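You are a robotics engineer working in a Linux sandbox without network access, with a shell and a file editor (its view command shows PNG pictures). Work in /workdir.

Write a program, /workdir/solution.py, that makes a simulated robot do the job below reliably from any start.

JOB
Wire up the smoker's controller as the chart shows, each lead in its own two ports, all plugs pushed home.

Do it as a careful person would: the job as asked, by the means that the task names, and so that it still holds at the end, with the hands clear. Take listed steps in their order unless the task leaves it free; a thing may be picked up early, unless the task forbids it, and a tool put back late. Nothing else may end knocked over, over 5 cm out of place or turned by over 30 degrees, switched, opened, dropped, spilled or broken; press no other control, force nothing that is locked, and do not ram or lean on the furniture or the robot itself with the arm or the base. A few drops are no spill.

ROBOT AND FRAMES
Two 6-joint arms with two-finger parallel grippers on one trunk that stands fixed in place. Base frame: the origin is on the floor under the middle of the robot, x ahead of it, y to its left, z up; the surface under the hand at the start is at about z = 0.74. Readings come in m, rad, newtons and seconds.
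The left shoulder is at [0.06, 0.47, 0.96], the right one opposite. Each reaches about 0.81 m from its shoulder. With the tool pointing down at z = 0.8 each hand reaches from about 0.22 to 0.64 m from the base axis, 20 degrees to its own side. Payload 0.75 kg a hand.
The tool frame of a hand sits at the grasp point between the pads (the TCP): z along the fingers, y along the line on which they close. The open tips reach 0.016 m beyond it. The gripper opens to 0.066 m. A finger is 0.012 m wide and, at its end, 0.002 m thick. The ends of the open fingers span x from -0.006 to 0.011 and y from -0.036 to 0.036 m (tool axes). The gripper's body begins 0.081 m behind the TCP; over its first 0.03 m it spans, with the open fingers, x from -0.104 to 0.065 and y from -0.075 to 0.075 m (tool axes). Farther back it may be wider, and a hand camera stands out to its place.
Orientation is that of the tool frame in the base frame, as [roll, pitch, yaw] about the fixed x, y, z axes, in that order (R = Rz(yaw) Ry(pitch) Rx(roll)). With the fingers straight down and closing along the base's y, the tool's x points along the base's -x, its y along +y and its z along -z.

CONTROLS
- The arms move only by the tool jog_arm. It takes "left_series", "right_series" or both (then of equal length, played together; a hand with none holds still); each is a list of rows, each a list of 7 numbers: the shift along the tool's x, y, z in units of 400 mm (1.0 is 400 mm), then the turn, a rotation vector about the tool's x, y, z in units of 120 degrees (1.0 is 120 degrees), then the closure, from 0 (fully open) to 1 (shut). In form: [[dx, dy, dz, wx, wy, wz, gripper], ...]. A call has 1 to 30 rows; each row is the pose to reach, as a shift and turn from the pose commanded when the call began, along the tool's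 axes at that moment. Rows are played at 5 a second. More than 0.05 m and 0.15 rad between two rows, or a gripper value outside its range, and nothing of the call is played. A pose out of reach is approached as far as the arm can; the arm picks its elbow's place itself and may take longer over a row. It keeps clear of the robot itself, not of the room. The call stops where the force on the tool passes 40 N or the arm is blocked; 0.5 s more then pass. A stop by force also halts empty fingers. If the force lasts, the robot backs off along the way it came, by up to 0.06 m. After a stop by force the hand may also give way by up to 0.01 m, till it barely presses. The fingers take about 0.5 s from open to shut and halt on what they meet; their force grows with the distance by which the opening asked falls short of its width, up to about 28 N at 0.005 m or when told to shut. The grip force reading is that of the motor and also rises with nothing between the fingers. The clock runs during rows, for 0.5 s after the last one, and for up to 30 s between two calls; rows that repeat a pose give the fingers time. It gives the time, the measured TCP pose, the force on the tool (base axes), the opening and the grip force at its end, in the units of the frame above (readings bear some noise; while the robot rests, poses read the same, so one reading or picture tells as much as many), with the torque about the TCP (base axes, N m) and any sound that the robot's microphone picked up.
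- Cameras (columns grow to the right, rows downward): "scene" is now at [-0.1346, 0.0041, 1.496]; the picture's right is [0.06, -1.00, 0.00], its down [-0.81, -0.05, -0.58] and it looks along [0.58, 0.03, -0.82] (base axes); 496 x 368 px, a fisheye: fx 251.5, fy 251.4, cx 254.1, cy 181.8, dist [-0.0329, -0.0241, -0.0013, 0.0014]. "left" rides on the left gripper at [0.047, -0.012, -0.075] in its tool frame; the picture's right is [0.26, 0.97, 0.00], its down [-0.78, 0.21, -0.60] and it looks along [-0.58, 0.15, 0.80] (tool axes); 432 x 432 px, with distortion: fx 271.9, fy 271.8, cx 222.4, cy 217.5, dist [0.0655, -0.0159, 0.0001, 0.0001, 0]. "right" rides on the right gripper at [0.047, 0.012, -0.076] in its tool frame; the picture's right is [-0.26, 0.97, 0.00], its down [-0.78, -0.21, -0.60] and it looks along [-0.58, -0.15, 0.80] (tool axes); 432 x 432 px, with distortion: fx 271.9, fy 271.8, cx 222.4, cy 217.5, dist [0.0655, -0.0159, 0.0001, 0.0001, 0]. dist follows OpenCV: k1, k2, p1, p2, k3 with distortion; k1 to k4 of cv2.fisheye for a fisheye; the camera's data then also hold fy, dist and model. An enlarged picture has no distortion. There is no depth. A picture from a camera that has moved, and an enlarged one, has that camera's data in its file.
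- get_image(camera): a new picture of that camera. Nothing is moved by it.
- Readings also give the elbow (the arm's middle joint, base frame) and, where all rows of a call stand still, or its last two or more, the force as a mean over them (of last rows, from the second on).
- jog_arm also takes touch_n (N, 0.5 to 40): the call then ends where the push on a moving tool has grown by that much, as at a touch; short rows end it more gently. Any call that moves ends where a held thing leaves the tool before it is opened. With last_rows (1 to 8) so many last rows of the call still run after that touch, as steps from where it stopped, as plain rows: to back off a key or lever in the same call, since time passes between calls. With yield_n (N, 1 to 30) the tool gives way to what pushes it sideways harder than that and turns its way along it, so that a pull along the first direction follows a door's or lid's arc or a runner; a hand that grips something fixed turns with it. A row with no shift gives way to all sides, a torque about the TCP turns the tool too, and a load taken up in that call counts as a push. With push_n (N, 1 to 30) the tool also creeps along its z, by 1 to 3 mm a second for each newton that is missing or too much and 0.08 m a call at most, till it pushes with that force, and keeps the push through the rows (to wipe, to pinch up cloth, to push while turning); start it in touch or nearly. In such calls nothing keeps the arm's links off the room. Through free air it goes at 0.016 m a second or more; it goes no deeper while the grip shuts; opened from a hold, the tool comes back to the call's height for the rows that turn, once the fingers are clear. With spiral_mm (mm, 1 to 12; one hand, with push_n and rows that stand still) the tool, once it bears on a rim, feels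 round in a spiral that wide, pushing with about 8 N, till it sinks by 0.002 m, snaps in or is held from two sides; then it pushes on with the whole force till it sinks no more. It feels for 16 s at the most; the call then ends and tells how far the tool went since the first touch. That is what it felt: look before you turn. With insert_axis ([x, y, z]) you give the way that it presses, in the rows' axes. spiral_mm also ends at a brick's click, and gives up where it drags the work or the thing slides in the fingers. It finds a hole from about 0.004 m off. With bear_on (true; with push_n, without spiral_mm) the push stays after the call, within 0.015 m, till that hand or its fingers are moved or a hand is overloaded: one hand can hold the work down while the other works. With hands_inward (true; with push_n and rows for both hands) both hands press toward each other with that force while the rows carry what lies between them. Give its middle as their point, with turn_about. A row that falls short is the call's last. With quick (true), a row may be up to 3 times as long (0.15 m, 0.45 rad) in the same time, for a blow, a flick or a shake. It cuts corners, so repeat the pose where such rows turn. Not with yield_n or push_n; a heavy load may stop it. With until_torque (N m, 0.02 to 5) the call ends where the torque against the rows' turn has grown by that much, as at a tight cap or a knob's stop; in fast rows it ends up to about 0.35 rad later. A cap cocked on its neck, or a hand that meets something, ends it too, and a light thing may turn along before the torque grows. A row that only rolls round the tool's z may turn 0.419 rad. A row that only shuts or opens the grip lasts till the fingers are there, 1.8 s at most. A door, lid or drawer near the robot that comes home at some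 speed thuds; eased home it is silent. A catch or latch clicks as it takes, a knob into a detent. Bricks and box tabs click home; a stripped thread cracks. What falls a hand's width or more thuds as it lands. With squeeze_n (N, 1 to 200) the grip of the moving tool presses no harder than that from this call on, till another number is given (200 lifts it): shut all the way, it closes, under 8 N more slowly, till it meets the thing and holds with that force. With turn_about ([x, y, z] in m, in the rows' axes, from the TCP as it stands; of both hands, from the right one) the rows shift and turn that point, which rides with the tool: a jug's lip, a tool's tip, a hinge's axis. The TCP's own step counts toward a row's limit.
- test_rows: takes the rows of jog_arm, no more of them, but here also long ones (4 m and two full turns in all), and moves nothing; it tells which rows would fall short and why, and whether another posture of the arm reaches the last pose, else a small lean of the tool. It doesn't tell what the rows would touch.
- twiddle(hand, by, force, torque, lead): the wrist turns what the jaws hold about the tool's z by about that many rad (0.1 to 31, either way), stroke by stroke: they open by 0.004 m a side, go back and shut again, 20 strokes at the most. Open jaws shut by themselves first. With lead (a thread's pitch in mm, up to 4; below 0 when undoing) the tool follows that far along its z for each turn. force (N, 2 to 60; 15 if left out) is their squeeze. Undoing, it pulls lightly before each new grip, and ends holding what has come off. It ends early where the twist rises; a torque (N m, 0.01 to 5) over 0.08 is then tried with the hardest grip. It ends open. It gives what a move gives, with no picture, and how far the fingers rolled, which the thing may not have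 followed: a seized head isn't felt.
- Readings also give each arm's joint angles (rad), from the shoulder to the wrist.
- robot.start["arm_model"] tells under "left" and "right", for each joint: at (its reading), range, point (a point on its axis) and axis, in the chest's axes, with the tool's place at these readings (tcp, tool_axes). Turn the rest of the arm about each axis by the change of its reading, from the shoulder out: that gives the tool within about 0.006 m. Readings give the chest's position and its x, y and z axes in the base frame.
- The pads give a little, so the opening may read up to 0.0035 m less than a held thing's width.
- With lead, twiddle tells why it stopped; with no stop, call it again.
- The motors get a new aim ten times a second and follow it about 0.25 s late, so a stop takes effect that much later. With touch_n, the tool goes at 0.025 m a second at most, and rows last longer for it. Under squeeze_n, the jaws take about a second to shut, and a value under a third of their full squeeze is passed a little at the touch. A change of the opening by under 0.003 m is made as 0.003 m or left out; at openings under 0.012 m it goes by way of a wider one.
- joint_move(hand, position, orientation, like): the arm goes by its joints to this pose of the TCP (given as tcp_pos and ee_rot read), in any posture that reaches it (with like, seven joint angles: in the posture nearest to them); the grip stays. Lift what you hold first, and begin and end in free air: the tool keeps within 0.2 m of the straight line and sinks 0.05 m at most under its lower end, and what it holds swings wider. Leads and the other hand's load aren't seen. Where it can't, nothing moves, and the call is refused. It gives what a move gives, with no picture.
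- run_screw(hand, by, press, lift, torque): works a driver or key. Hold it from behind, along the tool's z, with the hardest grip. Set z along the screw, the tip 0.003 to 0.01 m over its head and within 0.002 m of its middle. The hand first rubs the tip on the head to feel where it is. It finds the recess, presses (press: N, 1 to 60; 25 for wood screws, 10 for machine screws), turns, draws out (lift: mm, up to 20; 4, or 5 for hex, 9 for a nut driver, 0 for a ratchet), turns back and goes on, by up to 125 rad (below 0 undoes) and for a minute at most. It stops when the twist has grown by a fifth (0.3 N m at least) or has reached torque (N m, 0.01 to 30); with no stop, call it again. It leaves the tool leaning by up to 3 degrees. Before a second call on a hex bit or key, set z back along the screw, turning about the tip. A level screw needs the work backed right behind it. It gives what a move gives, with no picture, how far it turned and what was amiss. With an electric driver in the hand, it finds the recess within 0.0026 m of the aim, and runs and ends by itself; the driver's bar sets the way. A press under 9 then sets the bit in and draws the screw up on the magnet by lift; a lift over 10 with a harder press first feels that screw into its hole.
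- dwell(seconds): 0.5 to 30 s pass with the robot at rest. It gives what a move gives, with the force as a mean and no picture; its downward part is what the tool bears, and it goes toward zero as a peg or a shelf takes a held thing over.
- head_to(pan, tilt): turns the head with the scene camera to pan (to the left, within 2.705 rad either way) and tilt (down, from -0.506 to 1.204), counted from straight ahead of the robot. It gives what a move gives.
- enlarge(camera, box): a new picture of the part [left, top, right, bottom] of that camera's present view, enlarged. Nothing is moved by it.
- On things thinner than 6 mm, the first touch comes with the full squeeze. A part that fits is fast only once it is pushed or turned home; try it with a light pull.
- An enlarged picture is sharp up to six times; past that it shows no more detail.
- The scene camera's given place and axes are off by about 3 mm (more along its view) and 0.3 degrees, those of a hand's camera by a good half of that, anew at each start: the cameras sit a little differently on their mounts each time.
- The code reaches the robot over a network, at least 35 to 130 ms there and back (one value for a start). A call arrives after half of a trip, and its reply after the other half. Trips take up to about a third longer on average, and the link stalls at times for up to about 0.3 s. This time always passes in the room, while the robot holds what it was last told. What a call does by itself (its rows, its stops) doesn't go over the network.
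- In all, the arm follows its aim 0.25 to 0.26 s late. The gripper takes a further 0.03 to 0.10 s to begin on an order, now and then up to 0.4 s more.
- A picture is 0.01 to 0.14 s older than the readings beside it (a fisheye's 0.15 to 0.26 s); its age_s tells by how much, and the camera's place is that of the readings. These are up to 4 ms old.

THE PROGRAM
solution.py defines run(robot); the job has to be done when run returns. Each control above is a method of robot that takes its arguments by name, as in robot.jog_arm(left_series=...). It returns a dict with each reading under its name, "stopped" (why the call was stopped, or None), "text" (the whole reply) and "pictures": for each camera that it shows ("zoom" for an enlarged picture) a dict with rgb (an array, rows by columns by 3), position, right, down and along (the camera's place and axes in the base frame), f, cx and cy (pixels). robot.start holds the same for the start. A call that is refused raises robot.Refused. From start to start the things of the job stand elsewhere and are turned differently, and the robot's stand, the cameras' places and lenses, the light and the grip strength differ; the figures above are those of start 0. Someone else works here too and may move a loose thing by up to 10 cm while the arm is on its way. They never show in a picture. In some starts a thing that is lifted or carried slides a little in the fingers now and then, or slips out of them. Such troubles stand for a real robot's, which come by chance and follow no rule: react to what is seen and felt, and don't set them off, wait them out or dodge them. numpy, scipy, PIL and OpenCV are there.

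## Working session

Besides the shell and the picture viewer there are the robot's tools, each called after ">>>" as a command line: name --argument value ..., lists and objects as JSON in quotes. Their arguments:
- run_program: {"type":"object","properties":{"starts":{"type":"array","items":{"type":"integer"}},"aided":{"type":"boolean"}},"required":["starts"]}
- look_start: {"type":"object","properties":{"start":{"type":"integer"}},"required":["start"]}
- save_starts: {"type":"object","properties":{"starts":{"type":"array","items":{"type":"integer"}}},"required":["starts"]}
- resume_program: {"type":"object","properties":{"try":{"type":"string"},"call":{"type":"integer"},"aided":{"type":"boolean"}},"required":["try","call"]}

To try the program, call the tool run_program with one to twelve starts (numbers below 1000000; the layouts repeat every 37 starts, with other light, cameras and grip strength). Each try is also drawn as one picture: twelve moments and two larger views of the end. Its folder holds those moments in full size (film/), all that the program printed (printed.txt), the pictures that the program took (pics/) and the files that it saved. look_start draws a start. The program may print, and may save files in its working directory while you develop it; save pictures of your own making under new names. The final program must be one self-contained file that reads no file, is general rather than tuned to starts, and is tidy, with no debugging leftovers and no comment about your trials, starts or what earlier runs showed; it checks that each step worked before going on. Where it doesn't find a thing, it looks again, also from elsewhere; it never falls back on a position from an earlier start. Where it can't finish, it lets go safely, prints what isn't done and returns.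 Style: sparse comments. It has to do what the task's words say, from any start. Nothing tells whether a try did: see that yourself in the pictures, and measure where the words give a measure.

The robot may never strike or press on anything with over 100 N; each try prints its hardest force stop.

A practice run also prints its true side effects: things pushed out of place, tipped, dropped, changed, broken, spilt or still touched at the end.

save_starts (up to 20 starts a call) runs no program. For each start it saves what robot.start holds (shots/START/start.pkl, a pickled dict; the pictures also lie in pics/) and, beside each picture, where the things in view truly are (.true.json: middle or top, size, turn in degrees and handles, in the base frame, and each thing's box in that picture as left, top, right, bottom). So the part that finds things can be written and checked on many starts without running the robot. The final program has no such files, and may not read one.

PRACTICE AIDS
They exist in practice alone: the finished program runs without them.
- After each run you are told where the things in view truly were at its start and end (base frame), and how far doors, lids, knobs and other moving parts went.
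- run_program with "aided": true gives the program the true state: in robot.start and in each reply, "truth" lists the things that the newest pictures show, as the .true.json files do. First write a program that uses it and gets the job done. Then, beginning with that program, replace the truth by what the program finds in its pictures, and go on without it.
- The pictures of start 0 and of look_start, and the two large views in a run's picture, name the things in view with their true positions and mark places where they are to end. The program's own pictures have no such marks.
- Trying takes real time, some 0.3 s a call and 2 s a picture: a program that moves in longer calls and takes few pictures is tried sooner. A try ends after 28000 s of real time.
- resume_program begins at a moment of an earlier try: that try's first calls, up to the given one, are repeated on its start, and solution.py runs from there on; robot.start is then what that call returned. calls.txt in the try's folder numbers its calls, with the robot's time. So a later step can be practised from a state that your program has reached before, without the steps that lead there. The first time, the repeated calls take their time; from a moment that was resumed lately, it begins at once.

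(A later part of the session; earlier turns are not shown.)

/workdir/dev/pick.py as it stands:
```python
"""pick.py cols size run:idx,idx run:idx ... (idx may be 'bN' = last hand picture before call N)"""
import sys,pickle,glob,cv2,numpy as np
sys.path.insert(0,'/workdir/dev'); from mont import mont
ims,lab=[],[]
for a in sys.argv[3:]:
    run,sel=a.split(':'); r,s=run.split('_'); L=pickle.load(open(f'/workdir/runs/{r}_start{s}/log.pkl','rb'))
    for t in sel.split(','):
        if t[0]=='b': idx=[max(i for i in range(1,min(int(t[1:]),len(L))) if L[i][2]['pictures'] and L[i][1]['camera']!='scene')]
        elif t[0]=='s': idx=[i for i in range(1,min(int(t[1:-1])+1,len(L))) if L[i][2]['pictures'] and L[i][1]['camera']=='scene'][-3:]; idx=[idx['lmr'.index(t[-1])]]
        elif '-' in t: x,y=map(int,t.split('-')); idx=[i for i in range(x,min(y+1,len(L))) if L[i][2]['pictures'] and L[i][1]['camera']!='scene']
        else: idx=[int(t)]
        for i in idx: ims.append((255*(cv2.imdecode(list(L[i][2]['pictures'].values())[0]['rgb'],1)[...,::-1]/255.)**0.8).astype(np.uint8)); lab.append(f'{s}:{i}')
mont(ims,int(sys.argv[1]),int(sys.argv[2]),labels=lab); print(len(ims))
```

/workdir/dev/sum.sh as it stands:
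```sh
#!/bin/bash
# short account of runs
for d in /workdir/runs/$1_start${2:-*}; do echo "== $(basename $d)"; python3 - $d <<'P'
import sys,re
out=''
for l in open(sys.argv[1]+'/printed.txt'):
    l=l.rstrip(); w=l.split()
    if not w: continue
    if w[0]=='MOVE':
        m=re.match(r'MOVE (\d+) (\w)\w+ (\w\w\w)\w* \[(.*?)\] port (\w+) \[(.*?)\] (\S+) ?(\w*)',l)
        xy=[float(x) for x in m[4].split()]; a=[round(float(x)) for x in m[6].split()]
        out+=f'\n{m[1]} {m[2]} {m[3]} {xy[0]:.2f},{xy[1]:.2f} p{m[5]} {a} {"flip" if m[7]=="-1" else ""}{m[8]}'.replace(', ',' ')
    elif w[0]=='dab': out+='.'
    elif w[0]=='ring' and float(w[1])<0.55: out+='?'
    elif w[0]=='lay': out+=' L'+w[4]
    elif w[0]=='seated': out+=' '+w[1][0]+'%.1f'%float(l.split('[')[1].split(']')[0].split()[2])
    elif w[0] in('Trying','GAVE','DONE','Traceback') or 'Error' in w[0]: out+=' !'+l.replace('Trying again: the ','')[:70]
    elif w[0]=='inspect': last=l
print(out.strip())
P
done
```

>>> run_program --starts '[190,194,242,164,201,160,161,163,150,185,207,204]'

```text
start 190: the program ran to its end; ended at 1040 s after 678 calls; force stops 0; side effects: none; picture: runs/046_start190/film.png
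truly, at the start (base frame, m): red lead middle [0.361, 0.235, 0.743]; red plug middle [0.342, 0.399, 0.747], turned 11.0 degrees; red plug middle [0.38, 0.07, 0.747], turned 13.0 degrees; orange lead middle [0.456, -0.303, 0.743]; orange plug middle [0.43, -0.137, 0.747], turned 16.0 degrees; purple lead middle [0.279, 0.161, 0.743]; purple plug middle [0.288, 0.327, 0.747], turned 7.0 degrees; purple plug middle [0.27, -0.004, 0.747], turned 0.0 degrees; yellow lead middle [0.429, 0.132, 0.743]; yellow plug middle [0.398, 0.297, 0.747], turned 21.0 degrees; yellow plug middle [0.461, -0.033, 0.747], turned 14.0 degrees; green lead middle [0.273, -0.311, 0.743]; green plug middle [0.258, -0.144, 0.747], turned 9.0 degrees; green plug middle [0.286, -0.479, 0.747], turned 12.0 degrees; blue lead middle [0.374, -0.175, 0.743]; blue plug middle [0.408, -0.013, 0.747], turned -10.0 degrees
truly, at the end (base frame, m): red lead middle [0.516, 0.138, 0.841]; red plug middle [0.503, 0.269, 0.797], turned 170.0 degrees; orange lead middle [0.508, 0.139, 0.845]; purple lead middle [0.514, 0.049, 0.835]; yellow lead middle [0.529, -0.114, 0.881]; yellow plug middle [0.516, -0.022, 0.812], turned -25.0 degrees; yellow plug middle [0.503, -0.2, 0.795], turned 149.0 degrees; green lead middle [0.521, -0.182, 0.873]; green plug middle [0.516, -0.127, 0.812], turned 32.0 degrees; green plug middle [0.503, -0.275, 0.795], turned -141.0 degrees; blue lead middle [0.506, -0.232, 0.838]; blue plug middle [0.516, -0.094, 0.815], turned -145.0 degrees; blue plug middle [0.503, -0.347, 0.798], turned 168.0 degrees
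.] [ 1.6376 -0.9207 -1.0705]
  push 7 [ 0.8 -0.3 4.7] [ 1.4 0.2 13.5] 
  push 11 [ 0.7148 -0.4828 -0.4443] [-0.4 1.5 17.9] snap
 stands 0.6 [ 1.1568 -0.3381 0.0761]
 seated True [ 1.1568 -0.3381 0.0761] [-0.0164 0.0029 -0.9999]
MARK 675 t 1038
inspect 1:0.84/0.1 0:0.78/-0.1 2:0.73/0.3 6:0.66/0.3 7:0.86/-0.2 8:0.87/-0.5 9:0.79/-0.8 10:0.73/-1.2 11:0.82/-0.2 3:0.82/-0.8 5:0.62/0.7 4:0.82/-0.3
DONE

start 194: the program ran to its end; ended at 789 s after 567 calls; force stops 0; side effects: none; picture: runs/046_start194/film.png
truly, at the start (base frame, m): red lead middle [0.354, 0.153, 0.743]; red plug middle [0.373, 0.318, 0.747], turned -3.0 degrees; red plug middle [0.334, -0.011, 0.747], turned 0.0 degrees; orange lead middle [0.448, -0.258, 0.744]; orange plug middle [0.466, -0.092, 0.747], turned 0.0 degrees; orange plug middle [0.456, -0.423, 0.747], turned 157.0 degrees; purple lead middle [0.304, 0.211, 0.743]; purple plug middle [0.336, 0.373, 0.747], turned -1.0 degrees; purple plug middle [0.272, 0.048, 0.747], turned -8.0 degrees; yellow lead middle [0.42, 0.231, 0.743]; yellow plug middle [0.427, 0.399, 0.747], turned 8.0 degrees; yellow plug middle [0.413, 0.063, 0.747], turned 1.0 degrees; green lead middle [0.298, -0.262, 0.743]; green plug middle [0.292, -0.094, 0.747], turned 6.0 degrees; green plug middle [0.302, -0.43, 0.747], turned 9.0 degrees; blue lead middle [0.444, -0.344, 0.743]
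truly, at the end (base frame, m): red lead middle [0.515, 0.147, 0.834]; red plug middle [0.516, 0.014, 0.815], turned 25.0 degrees; orange lead middle [0.529, 0.141, 0.881]; orange plug middle [0.503, 0.195, 0.797], turned 37.0 degrees; purple lead middle [0.501, 0.044, 0.827]; yellow lead middle [0.532, -0.116, 0.881]; yellow plug middle [0.503, -0.2, 0.795], turned -167.0 degrees; green lead middle [0.503, -0.226, 0.839]; green plug middle [0.503, -0.275, 0.795], turned -25.0 degrees; green plug middle [0.516, -0.128, 0.812], turned -141.0 degrees; blue lead middle [0.505, -0.23, 0.841]; blue plug middle [0.503, -0.347, 0.798], turned 149.0 degrees
. 0.] [ 0.1705 -0.1132 -0.3847]
  push 7 [-0.3 -0.  5.6] [ 2. -1.7 12.1] 
  push 11 [-1.1751 0.2293 0.1546] [ 0.6 2.6 18.1] snap
 stands 0.8063 [-1.3599 0.0191 0.3391]
 seated True [-1.3599 0.0191 0.3391] [ 0.0034 -0.0057 -1.  ]
MARK 564 t 788
inspect 1:0.86/-0.5 0:0.56/1.4 2:0.69/-0.2 6:0.85/-0.3 7:0.62/0.2 8:0.86/0.0 9:0.79/-1.1 10:0.71/-0.4 11:0.82/-0.0 3:0.81/-0.0 5:0.60/1.1 4:0.70/-0.0
DONE

start 242: the program ran to its end; ended at 802 s after 554 calls; force stops 0; side effects: none; picture: runs/046_start242/film.png
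truly, at the start (base frame, m): orange lead middle [0.357, -0.287, 0.743]; orange plug middle [0.375, -0.122, 0.747], turned 4.0 degrees; orange plug middle [0.339, -0.451, 0.747], turned -3.0 degrees; purple lead middle [0.264, 0.128, 0.743]; yellow lead middle [0.379, 0.131, 0.743]; yellow plug middle [0.385, 0.299, 0.747], turned 8.0 degrees; yellow plug middle [0.373, -0.036, 0.747], turned 1.0 degrees; green lead middle [0.227, -0.306, 0.743]; green plug middle [0.238, -0.138, 0.747], turned 0.0 degrees; blue lead middle [0.293, -0.266, 0.743]; blue plug middle [0.263, -0.429, 0.747], turned 144.0 degrees; wiring chart middle [0.73, -0.161, 0.873], turned -96.0 degrees
truly, at the end (base frame, m): red lead middle [0.469, 0.137, 0.847]; red plug middle [0.466, 0.013, 0.814], turned -81.0 degrees; orange lead middle [0.476, 0.118, 0.84]; purple lead middle [0.448, 0.049, 0.839]; purple plug middle [0.465, -0.057, 0.815], turned -26.0 degrees; yellow lead middle [0.457, -0.128, 0.832]; yellow plug middle [0.466, -0.022, 0.812], turned -17.0 degrees; yellow plug middle [0.452, -0.2, 0.795], turned 158.0 degrees; green lead middle [0.489, -0.209, 0.876]; green plug middle [0.466, -0.127, 0.812], turned -35.0 degrees; green plug middle [0.453, -0.275, 0.795], turned -128.0 degrees; blue lead middle [0.457, -0.229, 0.839]; blue plug middle [0.453, -0.347, 0.798], turned 162.0 degrees
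 push 7 [-0.2 0.7 8.2] [-0.6 2.6 13.3] 
  push 11 [-1.7 0.6 3.9] [ 3.2 -3.8 16.1] 
  push 15 [-2.1 0.8 1.5] [ 10. -14.9 18.2] 
 stands 0.6125 [-1.1771 0.169  0.1804]
 seated True [-1.1771 0.169  0.1804] [ 0.0217 -0.022 -0.9995]
MARK 551 t 800
inspect 1:0.84/-0.6 0:0.78/0.4 2:0.66/0.5 6:0.61/-0.3 7:0.67/-0.3 8:0.86/-0.4 9:0.82/-1.4 10:0.79/-0.7 11:0.64/-0.3 3:0.81/-1.2 5:0.75/0.2 4:0.81/-0.8
DONE

start 164: the program ran to its end; ended at 872 s after 599 calls; force stops 0; side effects: none; picture: runs/046_start164/film.png
truly, at the start (base frame, m): red lead middle [0.307, 0.178, 0.743]; red plug middle [0.286, 0.342, 0.747], turned 12.0 degrees; red plug middle [0.326, 0.013, 0.747], turned 14.0 degrees; orange lead middle [0.306, -0.235, 0.743]; orange plug middle [0.32, -0.4, 0.747], turned 8.0 degrees; purple lead middle [0.228, 0.136, 0.743]; yellow lead middle [0.36, 0.087, 0.743]; yellow plug middle [0.37, 0.255, 0.747], turned 7.0 degrees; yellow plug middle [0.35, -0.08, 0.747], turned 0.0 degrees; green lead middle [0.249, -0.319, 0.743]; green plug middle [0.266, -0.486, 0.747], turned 13.0 degrees; blue lead middle [0.382, -0.333, 0.743]; blue plug middle [0.431, -0.491, 0.747], turned 178.0 degrees; wiring chart middle [0.728, -0.02, 0.873], turned -75.0 degrees
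truly, at the end (base frame, m): red lead middle [0.456, 0.1, 0.839]; red plug middle [0.466, -0.037, 0.814], turned 42.0 degrees; orange lead middle [0.464, 0.045, 0.826]; orange plug middle [0.453, 0.145, 0.797], turned -166.0 degrees; purple lead middle [0.448, 0.0, 0.846]; purple plug middle [0.453, 0.07, 0.797], turned -149.0 degrees; yellow lead middle [0.456, -0.183, 0.846]; yellow plug middle [0.466, -0.073, 0.812], turned 98.0 degrees; yellow plug middle [0.453, -0.25, 0.795], turned 148.0 degrees; green lead middle [0.503, -0.247, 0.833]; green plug middle [0.466, -0.178, 0.812], turned -40.0 degrees; green plug middle [0.453, -0.325, 0.795], turned 143.0 degrees; blue lead middle [0.461, -0.273, 0.852]; blue plug middle [0.453, -0.399, 0.797], turned -22.0 degrees
] [ 1.0958 -0.5973 -0.8663]
  push 7 [ 0.7 -0.1 5.3] [ 4.2 -3.8 9.5] 
  push 11 [ 0.3401 -0.3376 -1.0404] [ 2.2 -2. 15.8] snap
 stands 0.7375 [-0.1502 0.044  0.1806]
 seated True [-0.1502 0.044  0.1806] [-0.0103 -0.0114 -0.9999]
MARK 596 t 870
inspect 1:0.78/-0.3 0:0.82/-0.1 2:0.65/-0.4 6:0.50/-0.1 7:0.71/0.0 8:0.84/-0.4 9:0.78/0.5 10:0.71/-0.2 11:0.82/-0.1 3:0.71/-0.1 5:0.78/0.4 4:0.79/0.0
DONE

start 201: the program ran to its end; ended at 1240 s after 848 calls; force stops 0; side effects: none; picture: runs/046_start201/film.png
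truly, at the start (base frame, m): red lead middle [0.307, 0.178, 0.743]; red plug middle [0.327, 0.013, 0.747], turned 14.0 degrees; orange lead middle [0.305, -0.235, 0.743]; orange plug middle [0.29, -0.07, 0.747], turned 15.0 degrees; orange plug middle [0.32, -0.4, 0.747], turned 8.0 degrees; purple lead middle [0.228, 0.136, 0.743]; yellow lead middle [0.36, 0.087, 0.743]; yellow plug middle [0.37, 0.255, 0.747], turned 7.0 degrees; yellow plug middle [0.35, -0.08, 0.747], turned 0.0 degrees; green lead middle [0.249, -0.319, 0.743]; green plug middle [0.265, -0.486, 0.747], turned 13.0 degrees; blue lead middle [0.381, -0.333, 0.743]; blue plug middle [0.331, -0.175, 0.747], turned 20.0 degrees; blue plug middle [0.431, -0.492, 0.747], turned 178.0 degrees; wiring chart middle [0.728, -0.021, 0.873], turned -75.0 degrees
truly, at the end (base frame, m): red lead middle [0.465, 0.096, 0.847]; red plug middle [0.466, -0.037, 0.815], turned 18.0 degrees; orange lead middle [0.47, 0.048, 0.83]; orange plug middle [0.453, 0.145, 0.797], turned -177.0 degrees; purple lead middle [0.497, -0.017, 0.861]; yellow lead middle [0.457, -0.181, 0.838]; yellow plug middle [0.466, -0.073, 0.812], turned 89.0 degrees; yellow plug middle [0.453, -0.25, 0.795], turned 150.0 degrees; green lead middle [0.458, -0.273, 0.824]; green plug middle [0.466, -0.178, 0.812], turned 155.0 degrees; green plug middle [0.453, -0.325, 0.795], turned 145.0 degrees; blue lead middle [0.463, -0.274, 0.848]; blue plug middle [0.453, -0.4, 0.797], turned -24.0 degrees
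stands 0.7063 [0.2551 0.4668 1.0278]
  push 11 [-0.1506 -0.0635 1.4774] [-1.1 0. 21. ] 
  push 15 [-0.1202 -0.0738 1.3022] [-1.1 1.2 25.2] 
  push 19 [-0.5162 0.1043 0.5109] [ 1.3 4.8 29.3] 
 stands 0.7 [-0.7319 0.4226 -0.0448]
MARK 845 t 1238
inspect 1:0.81/-0.0 0:0.76/0.1 2:0.79/0.8 6:0.66/0.2 7:0.86/-0.2 8:0.81/-0.3 9:0.86/-0.1 10:0.76/-0.5 11:0.62/-0.1 3:0.66/-0.2 5:0.81/0.0 4:0.59/-0.3
DONE

start 160: the program ran to its end; ended at 906 s after 634 calls; force stops 0; side effects: none; picture: runs/046_start160/film.png
truly, at the start (base frame, m): red lead middle [0.453, 0.22, 0.743]; red plug middle [0.447, 0.385, 0.747], turned 6.0 degrees; red plug middle [0.459, 0.054, 0.747], turned 9.0 degrees; orange lead middle [0.402, -0.261, 0.743]; orange plug middle [0.413, -0.095, 0.747], turned 6.0 degrees; orange plug middle [0.391, -0.426, 0.747], turned -1.0 degrees; purple lead middle [0.295, 0.207, 0.743]; purple plug middle [0.318, 0.043, 0.747], turned 11.0 degrees; yellow lead middle [0.404, 0.217, 0.743]; yellow plug middle [0.411, 0.385, 0.747], turned 8.0 degrees; yellow plug middle [0.397, 0.049, 0.747], turned 1.0 degrees; green lead middle [0.287, -0.24, 0.743]; green plug middle [0.301, -0.073, 0.747], turned -1.0 degrees; green plug middle [0.272, -0.407, 0.747], turned 2.0 degrees; blue lead middle [0.35, -0.201, 0.743]; blue plug middle [0.349, -0.035, 0.747], turned 2.0 degrees
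truly, at the end (base frame, m): red lead middle [0.513, 0.201, 0.839]; red plug middle [0.517, 0.064, 0.815], turned 34.0 degrees; orange lead middle [0.514, 0.195, 0.882]; purple lead middle [0.505, 0.1, 0.828]; purple plug middle [0.516, -0.006, 0.815], turned -22.0 degrees; yellow lead middle [0.529, -0.055, 0.855]; yellow plug middle [0.503, -0.15, 0.795], turned 142.0 degrees; yellow plug middle [0.516, 0.028, 0.812], turned 164.0 degrees; green lead middle [0.519, -0.135, 0.882]; green plug middle [0.516, -0.078, 0.812], turned 2.0 degrees; green plug middle [0.503, -0.225, 0.795], turned -130.0 degrees; blue lead middle [0.507, -0.173, 0.851]; blue plug middle [0.503, -0.299, 0.797], turned -28.0 degrees
0.2 2.2]
 stands 0.85 [ 0.2 -0.1 2. ]
  push 11 [0.0974 0.1742 1.9086] [-1.9 -2.3 22.9] 
  push 15 [0.1041 0.2331 1.8057] [-2.7 -2.6 27.3] 
  push 19 [0.1966 0.2172 1.8049] [-5.8 5.2 31.6] 
 stands 0.8063 [ 0.5305 -0.0218 0.9125]
MARK 631 t 904
inspect 1:0.84/0.5 0:0.66/1.3 2:0.64/0.9 6:0.54/-0.2 7:0.76/0.9 8:0.86/-0.1 9:0.85/-0.3 10:0.81/-1.0 11:0.80/-0.2 3:0.84/-0.4 5:0.76/-0.1 4:0.77/0.0
DONE

start 161: the program ran to its end; ended at 1080 s after 712 calls; force stops 0; side effects: none; picture: runs/046_start161/film.png
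truly, at the start (base frame, m): red lead middle [0.31, 0.235, 0.743]; red plug middle [0.293, 0.399, 0.747], turned 10.0 degrees; red plug middle [0.327, 0.07, 0.747], turned 13.0 degrees; orange lead middle [0.375, -0.18, 0.743]; orange plug middle [0.353, -0.016, 0.747], turned 17.0 degrees; orange plug middle [0.396, -0.344, 0.747], turned 11.0 degrees; purple lead middle [0.231, 0.251, 0.743]; yellow lead middle [0.4, 0.278, 0.743]; yellow plug middle [0.376, 0.113, 0.747], turned -10.0 degrees; green lead middle [0.239, -0.196, 0.743]; green plug middle [0.255, -0.363, 0.747], turned 13.0 degrees; blue lead middle [0.284, -0.186, 0.743]; blue plug middle [0.308, -0.35, 0.747], turned 163.0 degrees; wiring chart middle [0.72, -0.041, 0.873], turned -81.0 degrees
truly, at the end (base frame, m): red lead middle [0.46, 0.187, 0.848]; orange lead middle [0.464, 0.146, 0.83]; orange plug middle [0.453, 0.245, 0.797], turned 135.0 degrees; purple lead middle [0.454, 0.096, 0.84]; purple plug middle [0.453, 0.17, 0.797], turned -151.0 degrees; yellow lead middle [0.443, -0.073, 0.847]; yellow plug middle [0.453, -0.15, 0.795], turned -77.0 degrees; green lead middle [0.487, -0.14, 0.818]; green plug middle [0.466, -0.078, 0.812], turned 113.0 degrees; green plug middle [0.453, -0.225, 0.795], turned -168.0 degrees; blue lead middle [0.461, -0.178, 0.845]; blue plug middle [0.466, -0.044, 0.815], turned 159.0 degrees; blue plug middle [0.453, -0.297, 0.798], turned 162.0 degrees
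. 0.] [ 0.1578 -0.1694 -0.2459]
  push 7 [0.4 0.5 5.3] [ 2.6 -5.4 12.5] 
  push 11 [0.4945 0.7275 0.6128] [ 1.4 -0.3 16.7] snap
 stands 0.7 [-0.4585 0.1792 -0.2346]
 seated True [-0.4585 0.1792 -0.2346] [-0.016 -0.0006 -0.9999]
MARK 709 t 1078
inspect 1:0.83/-0.2 0:0.75/0.1 2:0.69/-0.3 6:0.45/-0.8 7:0.76/-0.4 8:0.87/-0.6 9:0.87/-0.5 10:0.78/-0.6 11:0.54/-0.5 3:0.73/0.2 5:0.79/1.0 4:0.76/0.1
DONE

start 163: the program ran to its end; ended at 822 s after 556 calls; force stops 0; side effects: none; picture: runs/046_start163/film.png
truly, at the start (base frame, m): red lead middle [0.359, 0.206, 0.743]; red plug middle [0.376, 0.371, 0.747], turned -1.0 degrees; red plug middle [0.341, 0.042, 0.747], turned 2.0 degrees; orange lead middle [0.406, -0.304, 0.743]; orange plug middle [0.421, -0.139, 0.747], turned 5.0 degrees; orange plug middle [0.391, -0.469, 0.747], turned -2.0 degrees; purple lead middle [0.385, 0.269, 0.744]; purple plug middle [0.335, 0.427, 0.747], turned 18.0 degrees; purple plug middle [0.434, 0.111, 0.748], turned -149.0 degrees; yellow lead middle [0.418, 0.172, 0.743]; yellow plug middle [0.425, 0.34, 0.747], turned 6.0 degrees; yellow plug middle [0.41, 0.004, 0.747], turned 2.0 degrees; green lead middle [0.264, -0.3, 0.743]; green plug middle [0.256, -0.133, 0.747], turned 6.0 degrees; green plug middle [0.271, -0.468, 0.747], turned 10.0 degrees; blue lead middle [0.345, -0.246, 0.743]
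truly, at the end (base frame, m): red lead middle [0.509, 0.144, 0.852]; red plug middle [0.503, 0.27, 0.797], turned 134.0 degrees; orange lead middle [0.515, 0.144, 0.881]; purple lead middle [0.505, 0.046, 0.831]; purple plug middle [0.516, -0.058, 0.814], turned 58.0 degrees; yellow lead middle [0.538, -0.107, 0.851]; yellow plug middle [0.503, -0.2, 0.795], turned 136.0 degrees; yellow plug middle [0.516, -0.023, 0.812], turned 162.0 degrees; green lead middle [0.472, -0.193, 0.827]; green plug middle [0.503, -0.275, 0.795], turned -18.0 degrees; green plug middle [0.516, -0.128, 0.812], turned -112.0 degrees; blue lead middle [0.512, -0.223, 0.849]; blue plug middle [0.503, -0.349, 0.798], turned -17.0 degrees
9 -0.1 12.6] [ 1.1 20.2] 0.0139
  push 12 [1.3 0.3 2.3] [ 5.6 -0.7 18.1] 
  push 16 [1.0173 0.364 0.5809] [ 5.1 5.2 21.6] snap
 stands 0.5437 [-0.7836 0.1515 0.0633]
 seated True [-0.7836 0.1515 0.0633] [ 0.0122 -0.003 -0.9999]
MARK 553 t 820
inspect 1:0.84/-0.3 0:0.78/-0.4 2:0.64/-0.2 6:0.66/-0.3 7:0.71/0.0 8:0.87/-0.3 9:0.82/-0.9 10:0.81/-1.1 11:0.75/-0.6 3:0.81/-0.2 5:0.81/0.7 4:0.82/0.0
DONE

start 150: the program ran to its end; ended at 912 s after 685 calls; force stops 1, the hardest at 41 N; side effects: none; picture: runs/046_start150/film.png
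truly, at the start (base frame, m): red lead middle [0.355, 0.235, 0.743]; red plug middle [0.355, 0.401, 0.747], turned 4.0 degrees; red plug middle [0.355, 0.069, 0.747], turned 6.0 degrees; orange lead middle [0.458, -0.281, 0.744]; orange plug middle [0.411, -0.122, 0.748], turned -150.0 degrees; purple lead middle [0.414, 0.349, 0.743]; purple plug middle [0.426, 0.184, 0.747], turned 8.0 degrees; yellow lead middle [0.456, 0.254, 0.743]; yellow plug middle [0.449, 0.422, 0.747], turned 0.0 degrees; yellow plug middle [0.438, 0.086, 0.747], turned 0.0 degrees; green lead middle [0.298, -0.167, 0.743]; green plug middle [0.282, 0.0, 0.747], turned 9.0 degrees; green plug middle [0.314, -0.334, 0.747], turned 12.0 degrees; blue lead middle [0.404, -0.213, 0.743]; blue plug middle [0.449, -0.054, 0.747], turned -11.0 degrees; blue plug middle [0.359, -0.373, 0.747], turned -3.0 degrees
truly, at the end (base frame, m): red lead middle [0.511, 0.194, 0.84]; red plug middle [0.503, 0.319, 0.797], turned -152.0 degrees; orange lead middle [0.507, 0.202, 0.849]; purple lead middle [0.506, 0.101, 0.835]; purple plug middle [0.516, -0.008, 0.814], turned -37.0 degrees; yellow lead middle [0.52, -0.08, 0.879]; yellow plug middle [0.503, -0.15, 0.795], turned 145.0 degrees; green lead middle [0.509, -0.173, 0.822]; green plug middle [0.516, -0.078, 0.812], turned 156.0 degrees; green plug middle [0.503, -0.225, 0.795], turned 152.0 degrees; blue lead middle [0.506, -0.181, 0.84]; blue plug middle [0.516, -0.044, 0.815], turned 169.0 degrees; blue plug middle [0.503, -0.298, 0.798], turned 152.0 degrees
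 0.2836 -0.4374 -0.6652]
  push 7 [-0.5 -0.3 4.5] [-5.1 8.1 11.9] 
  push 11 [-0.4721 -0.275 -0.4898] [ 3.1 -4.3 15.4] snap
 stands 0.6562 [-1.031 -0.2296 -0.0832]
 seated True [-1.031 -0.2296 -0.0832] [-0.0111 0.0009 -0.9999]
MARK 682 t 911
inspect 1:0.84/-0.3 0:0.76/-0.3 2:0.61/0.1 6:0.65/-0.1 7:0.81/-0.2 8:0.86/-0.6 9:0.87/-0.7 10:0.74/-0.9 11:0.79/-0.1 3:0.81/-0.7 5:0.71/0.7 4:0.51/-0.5
DONE

start 185: the program ran to its end; ended at 1070 s after 771 calls; force stops 0; side effects: none; picture: runs/046_start185/film.png
truly, at the start (base frame, m): red lead middle [0.466, 0.259, 0.748]; red plug middle [0.433, 0.097, 0.747], turned 165.0 degrees; orange lead middle [0.439, -0.231, 0.743]; orange plug middle [0.442, -0.065, 0.747], turned 9.0 degrees; orange plug middle [0.435, -0.396, 0.747], turned 2.0 degrees; purple lead middle [0.316, 0.189, 0.743]; purple plug middle [0.335, 0.354, 0.747], turned 3.0 degrees; purple plug middle [0.296, 0.025, 0.747], turned -4.0 degrees; yellow lead middle [0.413, 0.101, 0.743]; yellow plug middle [0.432, 0.268, 0.747], turned 3.0 degrees; yellow plug middle [0.395, -0.066, 0.747], turned -3.0 degrees; green lead middle [0.316, -0.326, 0.745]; green plug middle [0.294, -0.158, 0.747], turned 5.0 degrees; green plug middle [0.33, -0.495, 0.747], turned -177.0 degrees; blue lead middle [0.321, -0.226, 0.75]; blue plug middle [0.327, -0.059, 0.747], turned -4.0 degrees
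truly, at the end (base frame, m): red lead middle [0.512, 0.152, 0.838]; red plug middle [0.516, 0.014, 0.815], turned 26.0 degrees; orange lead middle [0.518, 0.144, 0.881]; orange plug middle [0.503, 0.195, 0.797], turned 24.0 degrees; purple lead middle [0.502, 0.045, 0.824]; purple plug middle [0.504, 0.12, 0.798], turned -143.0 degrees; yellow lead middle [0.51, -0.099, 0.828]; yellow plug middle [0.503, -0.2, 0.795], turned -5.0 degrees; yellow plug middle [0.516, -0.023, 0.812], turned 173.0 degrees; green lead middle [0.503, -0.188, 0.824]; green plug middle [0.516, -0.128, 0.812], turned 29.0 degrees; green plug middle [0.503, -0.275, 0.795], turned 27.0 degrees; blue lead middle [0.507, -0.229, 0.841]; blue plug middle [0.514, -0.093, 0.815], turned 171.0 degrees; blue plug middle [0.503, -0.348, 0.798], turned 161.0 degrees
6 [ 0.2326 -0.0327 1.2401] [-1.7 -1.3 27.4] 
  push 20 [ 0.2736 -0.007  1.1596] [-2.2 -3.1 32.8] 
  push 24 [-1.9 0.1 -5.3] [ 1.7 3.9 33. ] snap
 stands 0.575 [-2.6 0.2 -0.1]
 seated True [-2.6 0.2 -0.1] [-0.0115 0.0295 -0.9995]
MARK 768 t 1068
inspect 1:0.84/-0.7 0:0.61/0.7 2:0.69/0.2 6:0.86/-0.4 7:0.57/0.4 8:0.79/-0.2 9:0.50/-0.1 10:0.66/-1.8 11:0.57/0.0 3:0.63/-0.7 5:0.68/0.8 4:0.81/-0.6
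DONE

start 207: the program ran to its end; ended at 937 s after 634 calls; force stops 0; side effects: none; picture: runs/046_start207/film.png
truly, at the start (base frame, m): red lead middle [0.419, 0.132, 0.743]; red plug middle [0.429, 0.297, 0.747], turned 4.0 degrees; red plug middle [0.406, -0.033, 0.747], turned 4.0 degrees; orange lead middle [0.509, -0.427, 0.743]; orange plug middle [0.481, -0.263, 0.747], turned 20.0 degrees; purple lead middle [0.422, 0.2, 0.744]; purple plug middle [0.491, 0.05, 0.748], turned 16.0 degrees; yellow lead middle [0.465, 0.085, 0.743]; yellow plug middle [0.465, 0.253, 0.747], turned 16.0 degrees; yellow plug middle [0.465, -0.083, 0.747], turned 3.0 degrees; green lead middle [0.449, -0.494, 0.743]; green plug middle [0.439, -0.327, 0.747], turned 7.0 degrees; green plug middle [0.458, -0.662, 0.747], turned 10.0 degrees; blue lead middle [0.39, -0.376, 0.743]; blue plug middle [0.389, -0.21, 0.747], turned 2.0 degrees; blue plug middle [0.389, -0.542, 0.747], turned 155.0 degrees
truly, at the end (base frame, m): red lead middle [0.555, 0.049, 0.84]; red plug middle [0.566, -0.086, 0.815], turned 135.0 degrees; orange lead middle [0.567, -0.002, 0.871]; purple lead middle [0.568, -0.089, 0.864]; purple plug middle [0.566, -0.158, 0.814], turned -171.0 degrees; yellow lead middle [0.565, -0.194, 0.872]; yellow plug middle [0.566, -0.123, 0.812], turned 118.0 degrees; yellow plug middle [0.553, -0.3, 0.795], turned -135.0 degrees; green lead middle [0.559, -0.286, 0.863]; green plug middle [0.553, -0.375, 0.795], turned 159.0 degrees; green plug middle [0.566, -0.228, 0.812], turned -124.0 degrees; blue lead middle [0.556, -0.326, 0.853]; blue plug middle [0.553, -0.45, 0.797], turned -13.0 degrees
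 [0. 0.] [ 0.4 -0.5 -2.8]
  push 7 [-0.6 -0.4 5.2] [ 2.  1.4 10. ] 
  push 11 [-0.6863 -0.4097 -1.0143] [ 8.6 7.3 14.3] snap
 stands 0.7812 [-0.6332 -0.0986 -0.342 ]
 seated True [-0.6332 -0.0986 -0.342 ] [-0.0052 0.0083 -1.  ]
MARK 631 t 935
inspect 1:0.73/-0.2 0:0.79/0.2 2:0.80/-0.4 6:0.85/0.4 7:0.84/-0.1 8:0.80/-0.5 9:0.87/-0.4 10:0.76/-0.6 11:0.79/0.3 3:0.79/-0.4 5:0.79/-0.1 4:0.76/-0.3
DONE

start 204: the program ran to its end; ended at 863 s after 576 calls; force stops 0; side effects: none; picture: runs/046_start204/film.png
truly, at the start (base frame, m): red lead middle [0.406, 0.275, 0.744]; red plug middle [0.382, 0.44, 0.747], turned 14.0 degrees; red plug middle [0.459, 0.117, 0.747], turned -170.0 degrees; orange lead middle [0.459, -0.194, 0.743]; orange plug middle [0.454, -0.028, 0.747], turned 12.0 degrees; orange plug middle [0.464, -0.36, 0.747], turned 5.0 degrees; purple lead middle [0.371, 0.071, 0.743]; purple plug middle [0.328, 0.231, 0.747], turned 25.0 degrees; purple plug middle [0.413, -0.089, 0.747], turned 18.0 degrees; yellow lead middle [0.415, 0.185, 0.743]; yellow plug middle [0.415, 0.353, 0.747], turned 8.0 degrees; yellow plug middle [0.415, 0.017, 0.747], turned 3.0 degrees; green lead middle [0.375, -0.328, 0.743]; green plug middle [0.331, -0.166, 0.747], turned 19.0 degrees; green plug middle [0.418, -0.49, 0.747], turned 22.0 degrees; blue lead middle [0.289, -0.268, 0.743]
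truly, at the end (base frame, m): red lead middle [0.513, 0.153, 0.838]; red plug middle [0.516, 0.014, 0.815], turned -24.0 degrees; orange lead middle [0.5, 0.135, 0.841]; orange plug middle [0.516, 0.047, 0.814], turned -90.0 degrees; purple lead middle [0.502, 0.049, 0.83]; purple plug middle [0.516, -0.057, 0.814], turned 8.0 degrees; yellow lead middle [0.533, -0.109, 0.85]; yellow plug middle [0.503, -0.2, 0.795], turned -174.0 degrees; yellow plug middle [0.516, -0.022, 0.812], turned 166.0 degrees; green lead middle [0.497, -0.23, 0.85]; green plug middle [0.503, -0.275, 0.795], turned -25.0 degrees; green plug middle [0.516, -0.128, 0.812], turned 170.0 degrees; blue lead middle [0.511, -0.231, 0.838]; blue plug middle [0.503, -0.347, 0.798], turned 154.0 degrees
.8 0.2 5.2] [ 4.4 -4.3 10.8] 
  push 11 [0.8 0.1 2.9] [-4.9 7.8 17.4] 
  push 15 [ 0.9039 0.1004 -0.8521] [ 1.3 -0.3 21.1] snap
 stands 0.7375 [ 0.4225 -0.2796 -0.4903]
 seated True [ 0.4225 -0.2796 -0.4903] [-0.013 -0.0008 -0.9999]
MARK 573 t 861
inspect 1:0.71/0.0 0:0.71/0.5 2:0.64/0.2 6:0.61/0.6 7:0.74/0.3 8:0.87/-0.1 9:0.85/-0.1 10:0.68/0.5 11:0.82/0.0 3:0.81/-0.5 5:0.65/1.0 4:0.72/-0.2
DONE
```

```bash
cd /workdir; dev/sum.sh 046 | grep -v "^[0-9]* . ... [-0-9.,]* p[0-9]* \[[-0-9 ]*\]  *\(L0.1[357]\)\?\.\.\? T-\?0\.[0-9]$"; grep -c comb runs/046_*/printed.txt; grep -c PRESS runs/046_*/printed.txt
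```

```text
== 046_start150
66 r gre 0.30,-0.34 p4 [40 0 -40 20]  L0.17... T-0.7
118 r gre 0.38,-0.29 pNone [0 -15 0 0] 
406 r ora 0.33,-0.21 pNone [0 0 0 0] 
434 l ora 0.35,0.21 p1 [40 0 40 -20]  L0.17.. !left arm stopped in row 8 (left hand): the force on the tool passed it
507 l ora 0.49,0.24 p1 [32 0 40 -20] UNPLUG L0.17. T0.1
582 l pur 0.40,0.52 p2 [40 0 40 -20]  L0.17...... T-0.7
654 l pur 0.34,0.29 p9 [40 -15 -10 0] . T-0.1 !DONE
== 046_start160
256 r yel 0.43,-0.06 pNone [-20 0 0 0] 
352 l red 0.51,0.40 pNone [-20 0 0 0] 
409 l pur 0.28,0.38 p2 [40 0 40 -20]  L0.17... T-0.4
499 r ora 0.40,-0.42 p6 [32 0 30 -30]  L0.17..?. T-0.3
560 l ora 0.31,0.22 p1 [32 0 0 0] . T0.0 !DONE
== 046_start161
123 l ora 0.47,0.10 p6 [40 0 0 60] UNPLUG L0.17. T-0.7
163 l ora 0.42,0.01 p1 [40 -15 0 0]  !left arm does not reach there.
174 l ora 0.42,0.01 p1 [32 -15 0 0]  !left arm does not reach there.
185 l ora 0.42,0.01 p1 [24 0 10 0]  !left arm does not reach there.
444 r red 0.29,-0.06 pNone [20 0 0 0] 
501 l yel 0.45,0.44 pNone [0 0 0 0] 
551 r yel 0.33,0.09 p3 [40 0 -40 20]  L0.17.... T-0.8
682 l pur 0.24,0.23 p9 [40 0 -10 0] . T-0.2 !DONE
== 046_start163
496 r yel 0.46,-0.13 pNone [-20 0 0 0] 
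518 r yel 0.32,-0.10 p3 [24 0 0 0] . T0.1 !DONE
== 046_start164
103 r gre 0.34,-0.37 pNone [0 0 0 0] 
237 r yel 0.35,-0.07 p3 [24 0 -40 20]  L0.17?.. T-0.6
357 r ora 0.39,-0.08 pNone [0 15 0 0] 
454 l red 0.45,0.23 p0 [40 0 0 -60] UNPLUG L0.17. T0.1
567 l pur 0.32,0.30 p9 [24 -15 -20 0] . T0.2 !DONE
== 046_start185
324 l yel 0.38,0.11 pNone [0 0 0 0] 
346 r yel 0.31,0.02 p3 [24 -30 0 0] ?. T-0.4
462 l gre 0.45,0.01 pNone [0 0 0 0] 
485 r gre 0.37,0.00 pNone [40 0 0 0] flip
598 r blu 0.36,-0.41 p10 [32 0 0 0] ... T1.5
704 r blu 0.51,-0.10 p10 [40 0 0 0] UNPLUG... T-0.1 !DONE
== 046_start190
334 l red 0.49,0.46 p7 [32 -15 -10 0]  !red plug sits badly in the fingers.
362 l red 0.50,0.49 p7 [40 15 0 0]  !left wrist would have to swing round.
373 l red 0.50,0.49 p7 [32 0 -10 0]  !left arm does not reach there.
384 l red 0.50,0.49 p7 [24 -15 -10 0]  !left arm does not reach there.
395 l red 0.50,0.49 p7 [40 0 0 0]  !left wrist would have to swing round.
406 l red 0.50,0.27 p0 [40 0 0 -60] UNPLUG L0.17. T0.3
566 r ora 0.51,-0.46 pNone [0 0 0 0] 
647 l ora 0.36,0.26 p6 [40 0 0 0] . T0.1 !DONE
== 046_start194
186 r yel 0.40,-0.21 pNone [0 0 0 0] 
357 l pur 0.41,0.31 pNone [0 0 0 0] 
490 r ora 0.46,-0.45 p6 [24 15 20 -40]  L0.17???. T-0.0
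535 l ora 0.32,0.20 p1 [32 -15 0 0] . T0.3 !DONE
== 046_start201
108 r gre 0.34,-0.38 pNone [0 0 0 0] 
347 l ora 0.39,-0.07 pNone [40 -15 0 0] flip !orange plug lies otherwise than it seemed.
359 r ora 0.39,-0.07 pNone [-20 0 0 0]  !orange plug lies otherwise than it seemed.
370 r ora 0.39,-0.07 pNone [0 -15 0 0] flipROLL
465 l red 0.46,0.32 pNone [0 0 0 0] 
561 r pur 0.38,-0.07 pNone [-20 0 0 0] 
584 r pur 0.38,-0.15 pNone [0 15 0 0] 
607 r pur 0.33,-0.08 pNone [-20 0 0 0] flip
633 l ora 0.46,-0.01 p6 [40 0 0 0] UNPLUG. T1.3
734 r red 0.41,0.01 pNone [-20 0 0 0] ROLL !red plug is not in plain view where it was.
745 l red 0.41,0.01 pNone [-20 0 0 0] ROLL !red plug is not in plain view where it was.
756 l red 0.45,0.21 p0 [40 0 20 -40] UNPLUG L0.17. T-0.2
795 l red 0.39,0.25 p7 [40 0 -10 0] . T-0.0 !DONE
== 046_start204
324 r yel 0.44,-0.12 pNone [-20 0 0 0] 
421 l pur 0.42,0.21 pNone [0 0 0 0] 
481 r ora 0.45,-0.03 pNone [0 0 0 0] ROLL
544 l ora 0.38,0.30 p6 [40 0 0 0] ?. T-0.5 !DONE
== 046_start207
222 r ora 0.54,-0.59 pNone [0 0 0 0] 
251 l ora 0.40,-0.11 p1 [40 15 -60 0]  !orange plug lies otherwise than it seemed.
443 l red 0.37,0.32 p7 [24 0 -30 0]  !red plug sits badly in the fingers.
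466 l red 0.38,0.32 p7 [24 15 -30 0]  !red plug sits badly in the fingers.
532 l yel 0.47,0.26 pNone [20 0 0 0] flip
601 r yel 0.37,-0.19 p8 [40 0 0 0] . T-0.3 !DONE
== 046_start242
72 l red 0.20,0.29 pNone [0 0 0 0] ROLL
519 l pur 0.30,0.31 p9 [24 -15 -20 0] . T0.2 !DONE
runs/046_start150/printed.txt:5
runs/046_start160/printed.txt:0
runs/046_start161/printed.txt:0
runs/046_start163/printed.txt:0
runs/046_start164/printed.txt:0
runs/046_start185/printed.txt:12
runs/046_start190/printed.txt:0
runs/046_start194/printed.txt:0
runs/046_start201/printed.txt:4
runs/046_start204/printed.txt:0
runs/046_start207/printed.txt:0
runs/046_start242/printed.txt:0
runs/046_start150/printed.txt:0
runs/046_start160/printed.txt:2
runs/046_start161/printed.txt:0
runs/046_start163/printed.txt:0
runs/046_start164/printed.txt:0
runs/046_start185/printed.txt:0
runs/046_start190/printed.txt:0
runs/046_start194/printed.txt:0
runs/046_start201/printed.txt:1
runs/046_start204/printed.txt:0
runs/046_start207/printed.txt:0
runs/046_start242/printed.txt:0
```

```bash
cd /workdir; sed -n '/MOVE 598/,$p' runs/046_start185/printed.txt | grep -v '^$' | cut -c1-150; python3 dev/pick.py 6 330 046_185:612-700
```

```text
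MOVE 598 right blue [ 0.3599 -0.415 ] port 10 [32. 0. 0. 0.] 1 
 sight 2 0.8875 [ 0.3567 -0.4117 0.7456] [-0.9935 0.1118 0.0205]
 sight 2 0.8875 [ 0.3564 -0.4115 0.7453] [-0.9925 0.1135 0.0459]
 sight 2 0.8875 [ 0.357 -0.4115 0.7459] [-0.9919 0.1129 0.0582]
 down [32. 0. 0.] 0.034 [2.1 0.3 0.3] [ 3.  0.4 -8.8]
 in hand 7 0.6188 [ 5.8 0.7 12.3] [ 0.4 30.6] 0.0136
 bring 0.13 0.5 30
 in hand 1 0.65 [ 5.1 0.6 13.8] [-0.2 37.9] 0.0136
 ring 0.5908 [1.3009 0.8162 0.  ]
 ring 0.9347 [ 2.5 1.3 -0.5]
 in hand 1 0.6813 [ 5.4 0.6 13.2] [-0. 34.8] 0.0136
 dab [0. 0.] [ 0.2489 -0.1526 0.5394]
  push 7 [ 0.2 -0.6 9.8] [ 3.5 -0.8 11.9] 
 dab [-1. 0.] [ 0.4497 -0.1175 -0.1687]
  push 7 [ 1. -0.1 7. ] [ 3.8 2.4 11.5] 
  push 11 [1.2 0.2 6.3] [-1.8 -2.9 19.4] 
 in hand 1 0.6188 [ 5.4 0.6 12.9] [ 0.2 34.4] 0.0136
  push 12 [-0.1 0.2 6.3] [ 1.8 0.4 19. ] 
 in hand 1 0.6125 [ 5.4 0.6 12.9] [ 0.2 34.7] 0.0136
 ring 0.6115 [ 3.4 0.7 -0.5]
 in hand 1 0.6312 [ 5.2 0.6 13.5] [ 0.3 36.4] 0.0136
 dab [-1.5 0. ] [0.3687 1.136 1.0186]
  push 7 [ 1.9 -0.2 8.9] [10.1 5.8 9.8] 
  push 11 [ 1.7 -0.3 6.4] [ 5.6 2.4 12.9] 
  push 15 [ 1.9 -0.2 6. ] [ 3.6 2. 21.3] 
 in hand 1 0.6875 [ 5.4 0.7 12.8] [ 0.5 34.3] 0.0136
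  push 12 [-0.7 0.1 5.8] [ 1.1 -0.4 16.2] 
  push 16 [-0.9 -0.1 4.3] [ 1.9 0.1 21.3] 
  push 20 [-1.9283 0.1162 1.115 ] [-1.6 -3.3 27. ] snap
 stands 0.7312 [-3.3 -0.5 4.8]
  comb 0 0.0017 [-3.2 3.2 0.7] [-13.  -9.8  6. ] 
  comb 0.014 0.0017 [-3.1 3.9 0.6] [-15.7 -12.2  7.9] 
  comb 0.014 0.014 [-2.8 1.1 -7.2] [ 9.  13.9 -10.5] 
  comb 0 0.014 [-2.7 0.6 -5.3] [ 10.3 11.9 -10.4] 
 stands 0.7188 [-0.6 -0.6 5.4]
  push 11 [ 2.6 -0.1 0.2] [ 8.1 7.5 15.6] 
  push 15 [2.7 0.1 0.1] [-0.8 2.1 24.6] 
  push 19 [ 2.5 0.1 -0.1] [-5.4 -3. 30.4] 
 stands 0.5938 [-2.4 -0.2 1.7]
  comb 0 0.0014 [-2.4 2.2 1. ] [-13.4 -10.  8.9] 
  comb 0.014 0.0014 [-4.1 3.6 1.2] [-17.7 -11.2 12.6] 
  comb 0.014 0.014 [-3.6 0.1 -8.2] [ 8.9 13.9 -9.7] 
  comb 0 0.014 [-1. -0.9 -5.8] [ 11.3 12.5 -10.2] 
 stands 0.6125 [-1.172 -0.3873 1.2617]
  push 11 [ 1.9706 -0.0304 0.379 ] [ 2.5 2.3 18.1] 
  push 15 [ 1.7621 -0.0156 0.2022] [-3.8 -3.3 25.3] 
  push 19 [ 1.5512 0.0511 -0.0995] [-2.5 -1.4 28.9] 
 stands 0.6312 [-3.3 0.  1.5]
 seated True [-3.3 0.  1.5] [-0.0078 0.0349 -0.9994]
MARK 698 t 986
inspect 1:0.84/-0.7 0:0.62/0.7 2:0.69/0.2 6:0.86/-0.4 7:0.57/0.5 8:0.79/-0.2 9:0.50/-0.1 10:0.69/-0.9 11:0.59/-0.4 3:0.63/-0.7 5:0.61/0.5 4:0.81/-0.6
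survey
MOVE 704 right blue [ 0.5142 -0.0955] port 10 [40. 0. 0. 0.] 1 UNPLUG
 stands 0.6375 [-0.8 1.4 2.6]
 stands 0.6312 [-0.7 1.2 2.2]
 stands 0.625 [0.5 2.2 2.5]
 pull 8 [ 0.4564 -0.0005 0.8878] [ -0.3  1.5 -11.1] 0.0136 
 pull 11 [0.1 0.1 2.3] [ -3.5 -2.9 -19.7] 0.0136 
 pull 14 [1.6 0.2 4.5] [ 4.  9.3 -20.2] 0.0136 
 pull 17 [11.7 4.6 46.4] [-0.2 -2.2 -8.5] 0.0136 pop
 in hand 1 0.7125 [ 4.8 0.6 11.8] [-0.3 37.4] 0.0136
 in hand 1 0.7125 [ 4.8 0.6 11.9] [-0.3 36.7] 0.0136
 ring 0.929 [1.1209 1.3025 1.3153]
 ring 0.929 [1.3546 1.0424 0.6876]
 in hand 1 0.6813 [ 4.9 0.7 11.7] [-0.1 36.4] 0.0136
 dab [0. 0.] [ 0.6641 0.396 -1.0409]
  push 7 [0.4 0.3 4.8] [ 3.9 4. 11.5] 
  push 11 [0.5 0.2 3.6] [ 2.1 3. 20. ] 
  push 15 [0.2523 0.2315 1.9855] [-1.4 -1.7 25.5] 
 in hand 1 0.6188 [ 4.7 0.6 11.6] [-0. 37.] 0.0136
  push 12 [0.2726 0.0474 1.9927] [-3.7 -3. 21.6] 
  push 16 [0.3456 0.1533 1.9872] [-3. -3.9 29.2] 
  push 20 [-0.0446 0.0217 1.14 ] [-8.1 -9.3 32.9] 
  push 24 [-1.1856 -0.0173 -0.8045] [-1.9 -0.8 35.7] 
 in hand 3 0.65 [2.5 0.6 9.5] [-0.1 40.1] 0.0136
 dab [ 0.5 -0.5] [3. 0. 2.3]
 ring 0.9304 [0.0952 0.8568 0.8942]
 in hand 1 0.675 [ 2.2 0.6 10.3] [ 0.8 40.3] 0.0136
 dab [ 0. -0.5] [-0.2104 0.3567 -1.5427]
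  push 7 [0.1 0.8 4.6] [ 2.6 2.7 12.7] 
  push 11 [-0.1 0.7 3.5] [-5.4 -7. 19. ] 
  push 15 [0.0586 0.886 1.6456] [-0.9 -1.8 24.2] 
 in hand 1 0.5875 [ 2.2 0.4 10.1] [ 0.4 42. ] 0.0136
  push 12 [ 0.3533 -0.0816 1.6656] [ 1.3 3.5 23. ] 
  push 16 [ 0.2326 -0.0327 1.2401] [-1.7 -1.3 27.4] 
  push 20 [ 0.2736 -0.007  1.1596] [-2.2 -3.1 32.8] 
  push 24 [-1.9 0.1 -5.3] [ 1.7 3.9 33. ] snap
 stands 0.575 [-2.6 0.2 -0.1]
 seated True [-2.6 0.2 -0.1] [-0.0115 0.0295 -0.9995]
MARK 768 t 1068
inspect 1:0.84/-0.7 0:0.61/0.7 2:0.69/0.2 6:0.86/-0.4 7:0.57/0.4 8:0.79/-0.2 9:0.50/-0.1 10:0.66/-1.8 11:0.57/0.0 3:0.63/-0.7 5:0.68/0.8 4:0.81/-0.6
DONE
22
```

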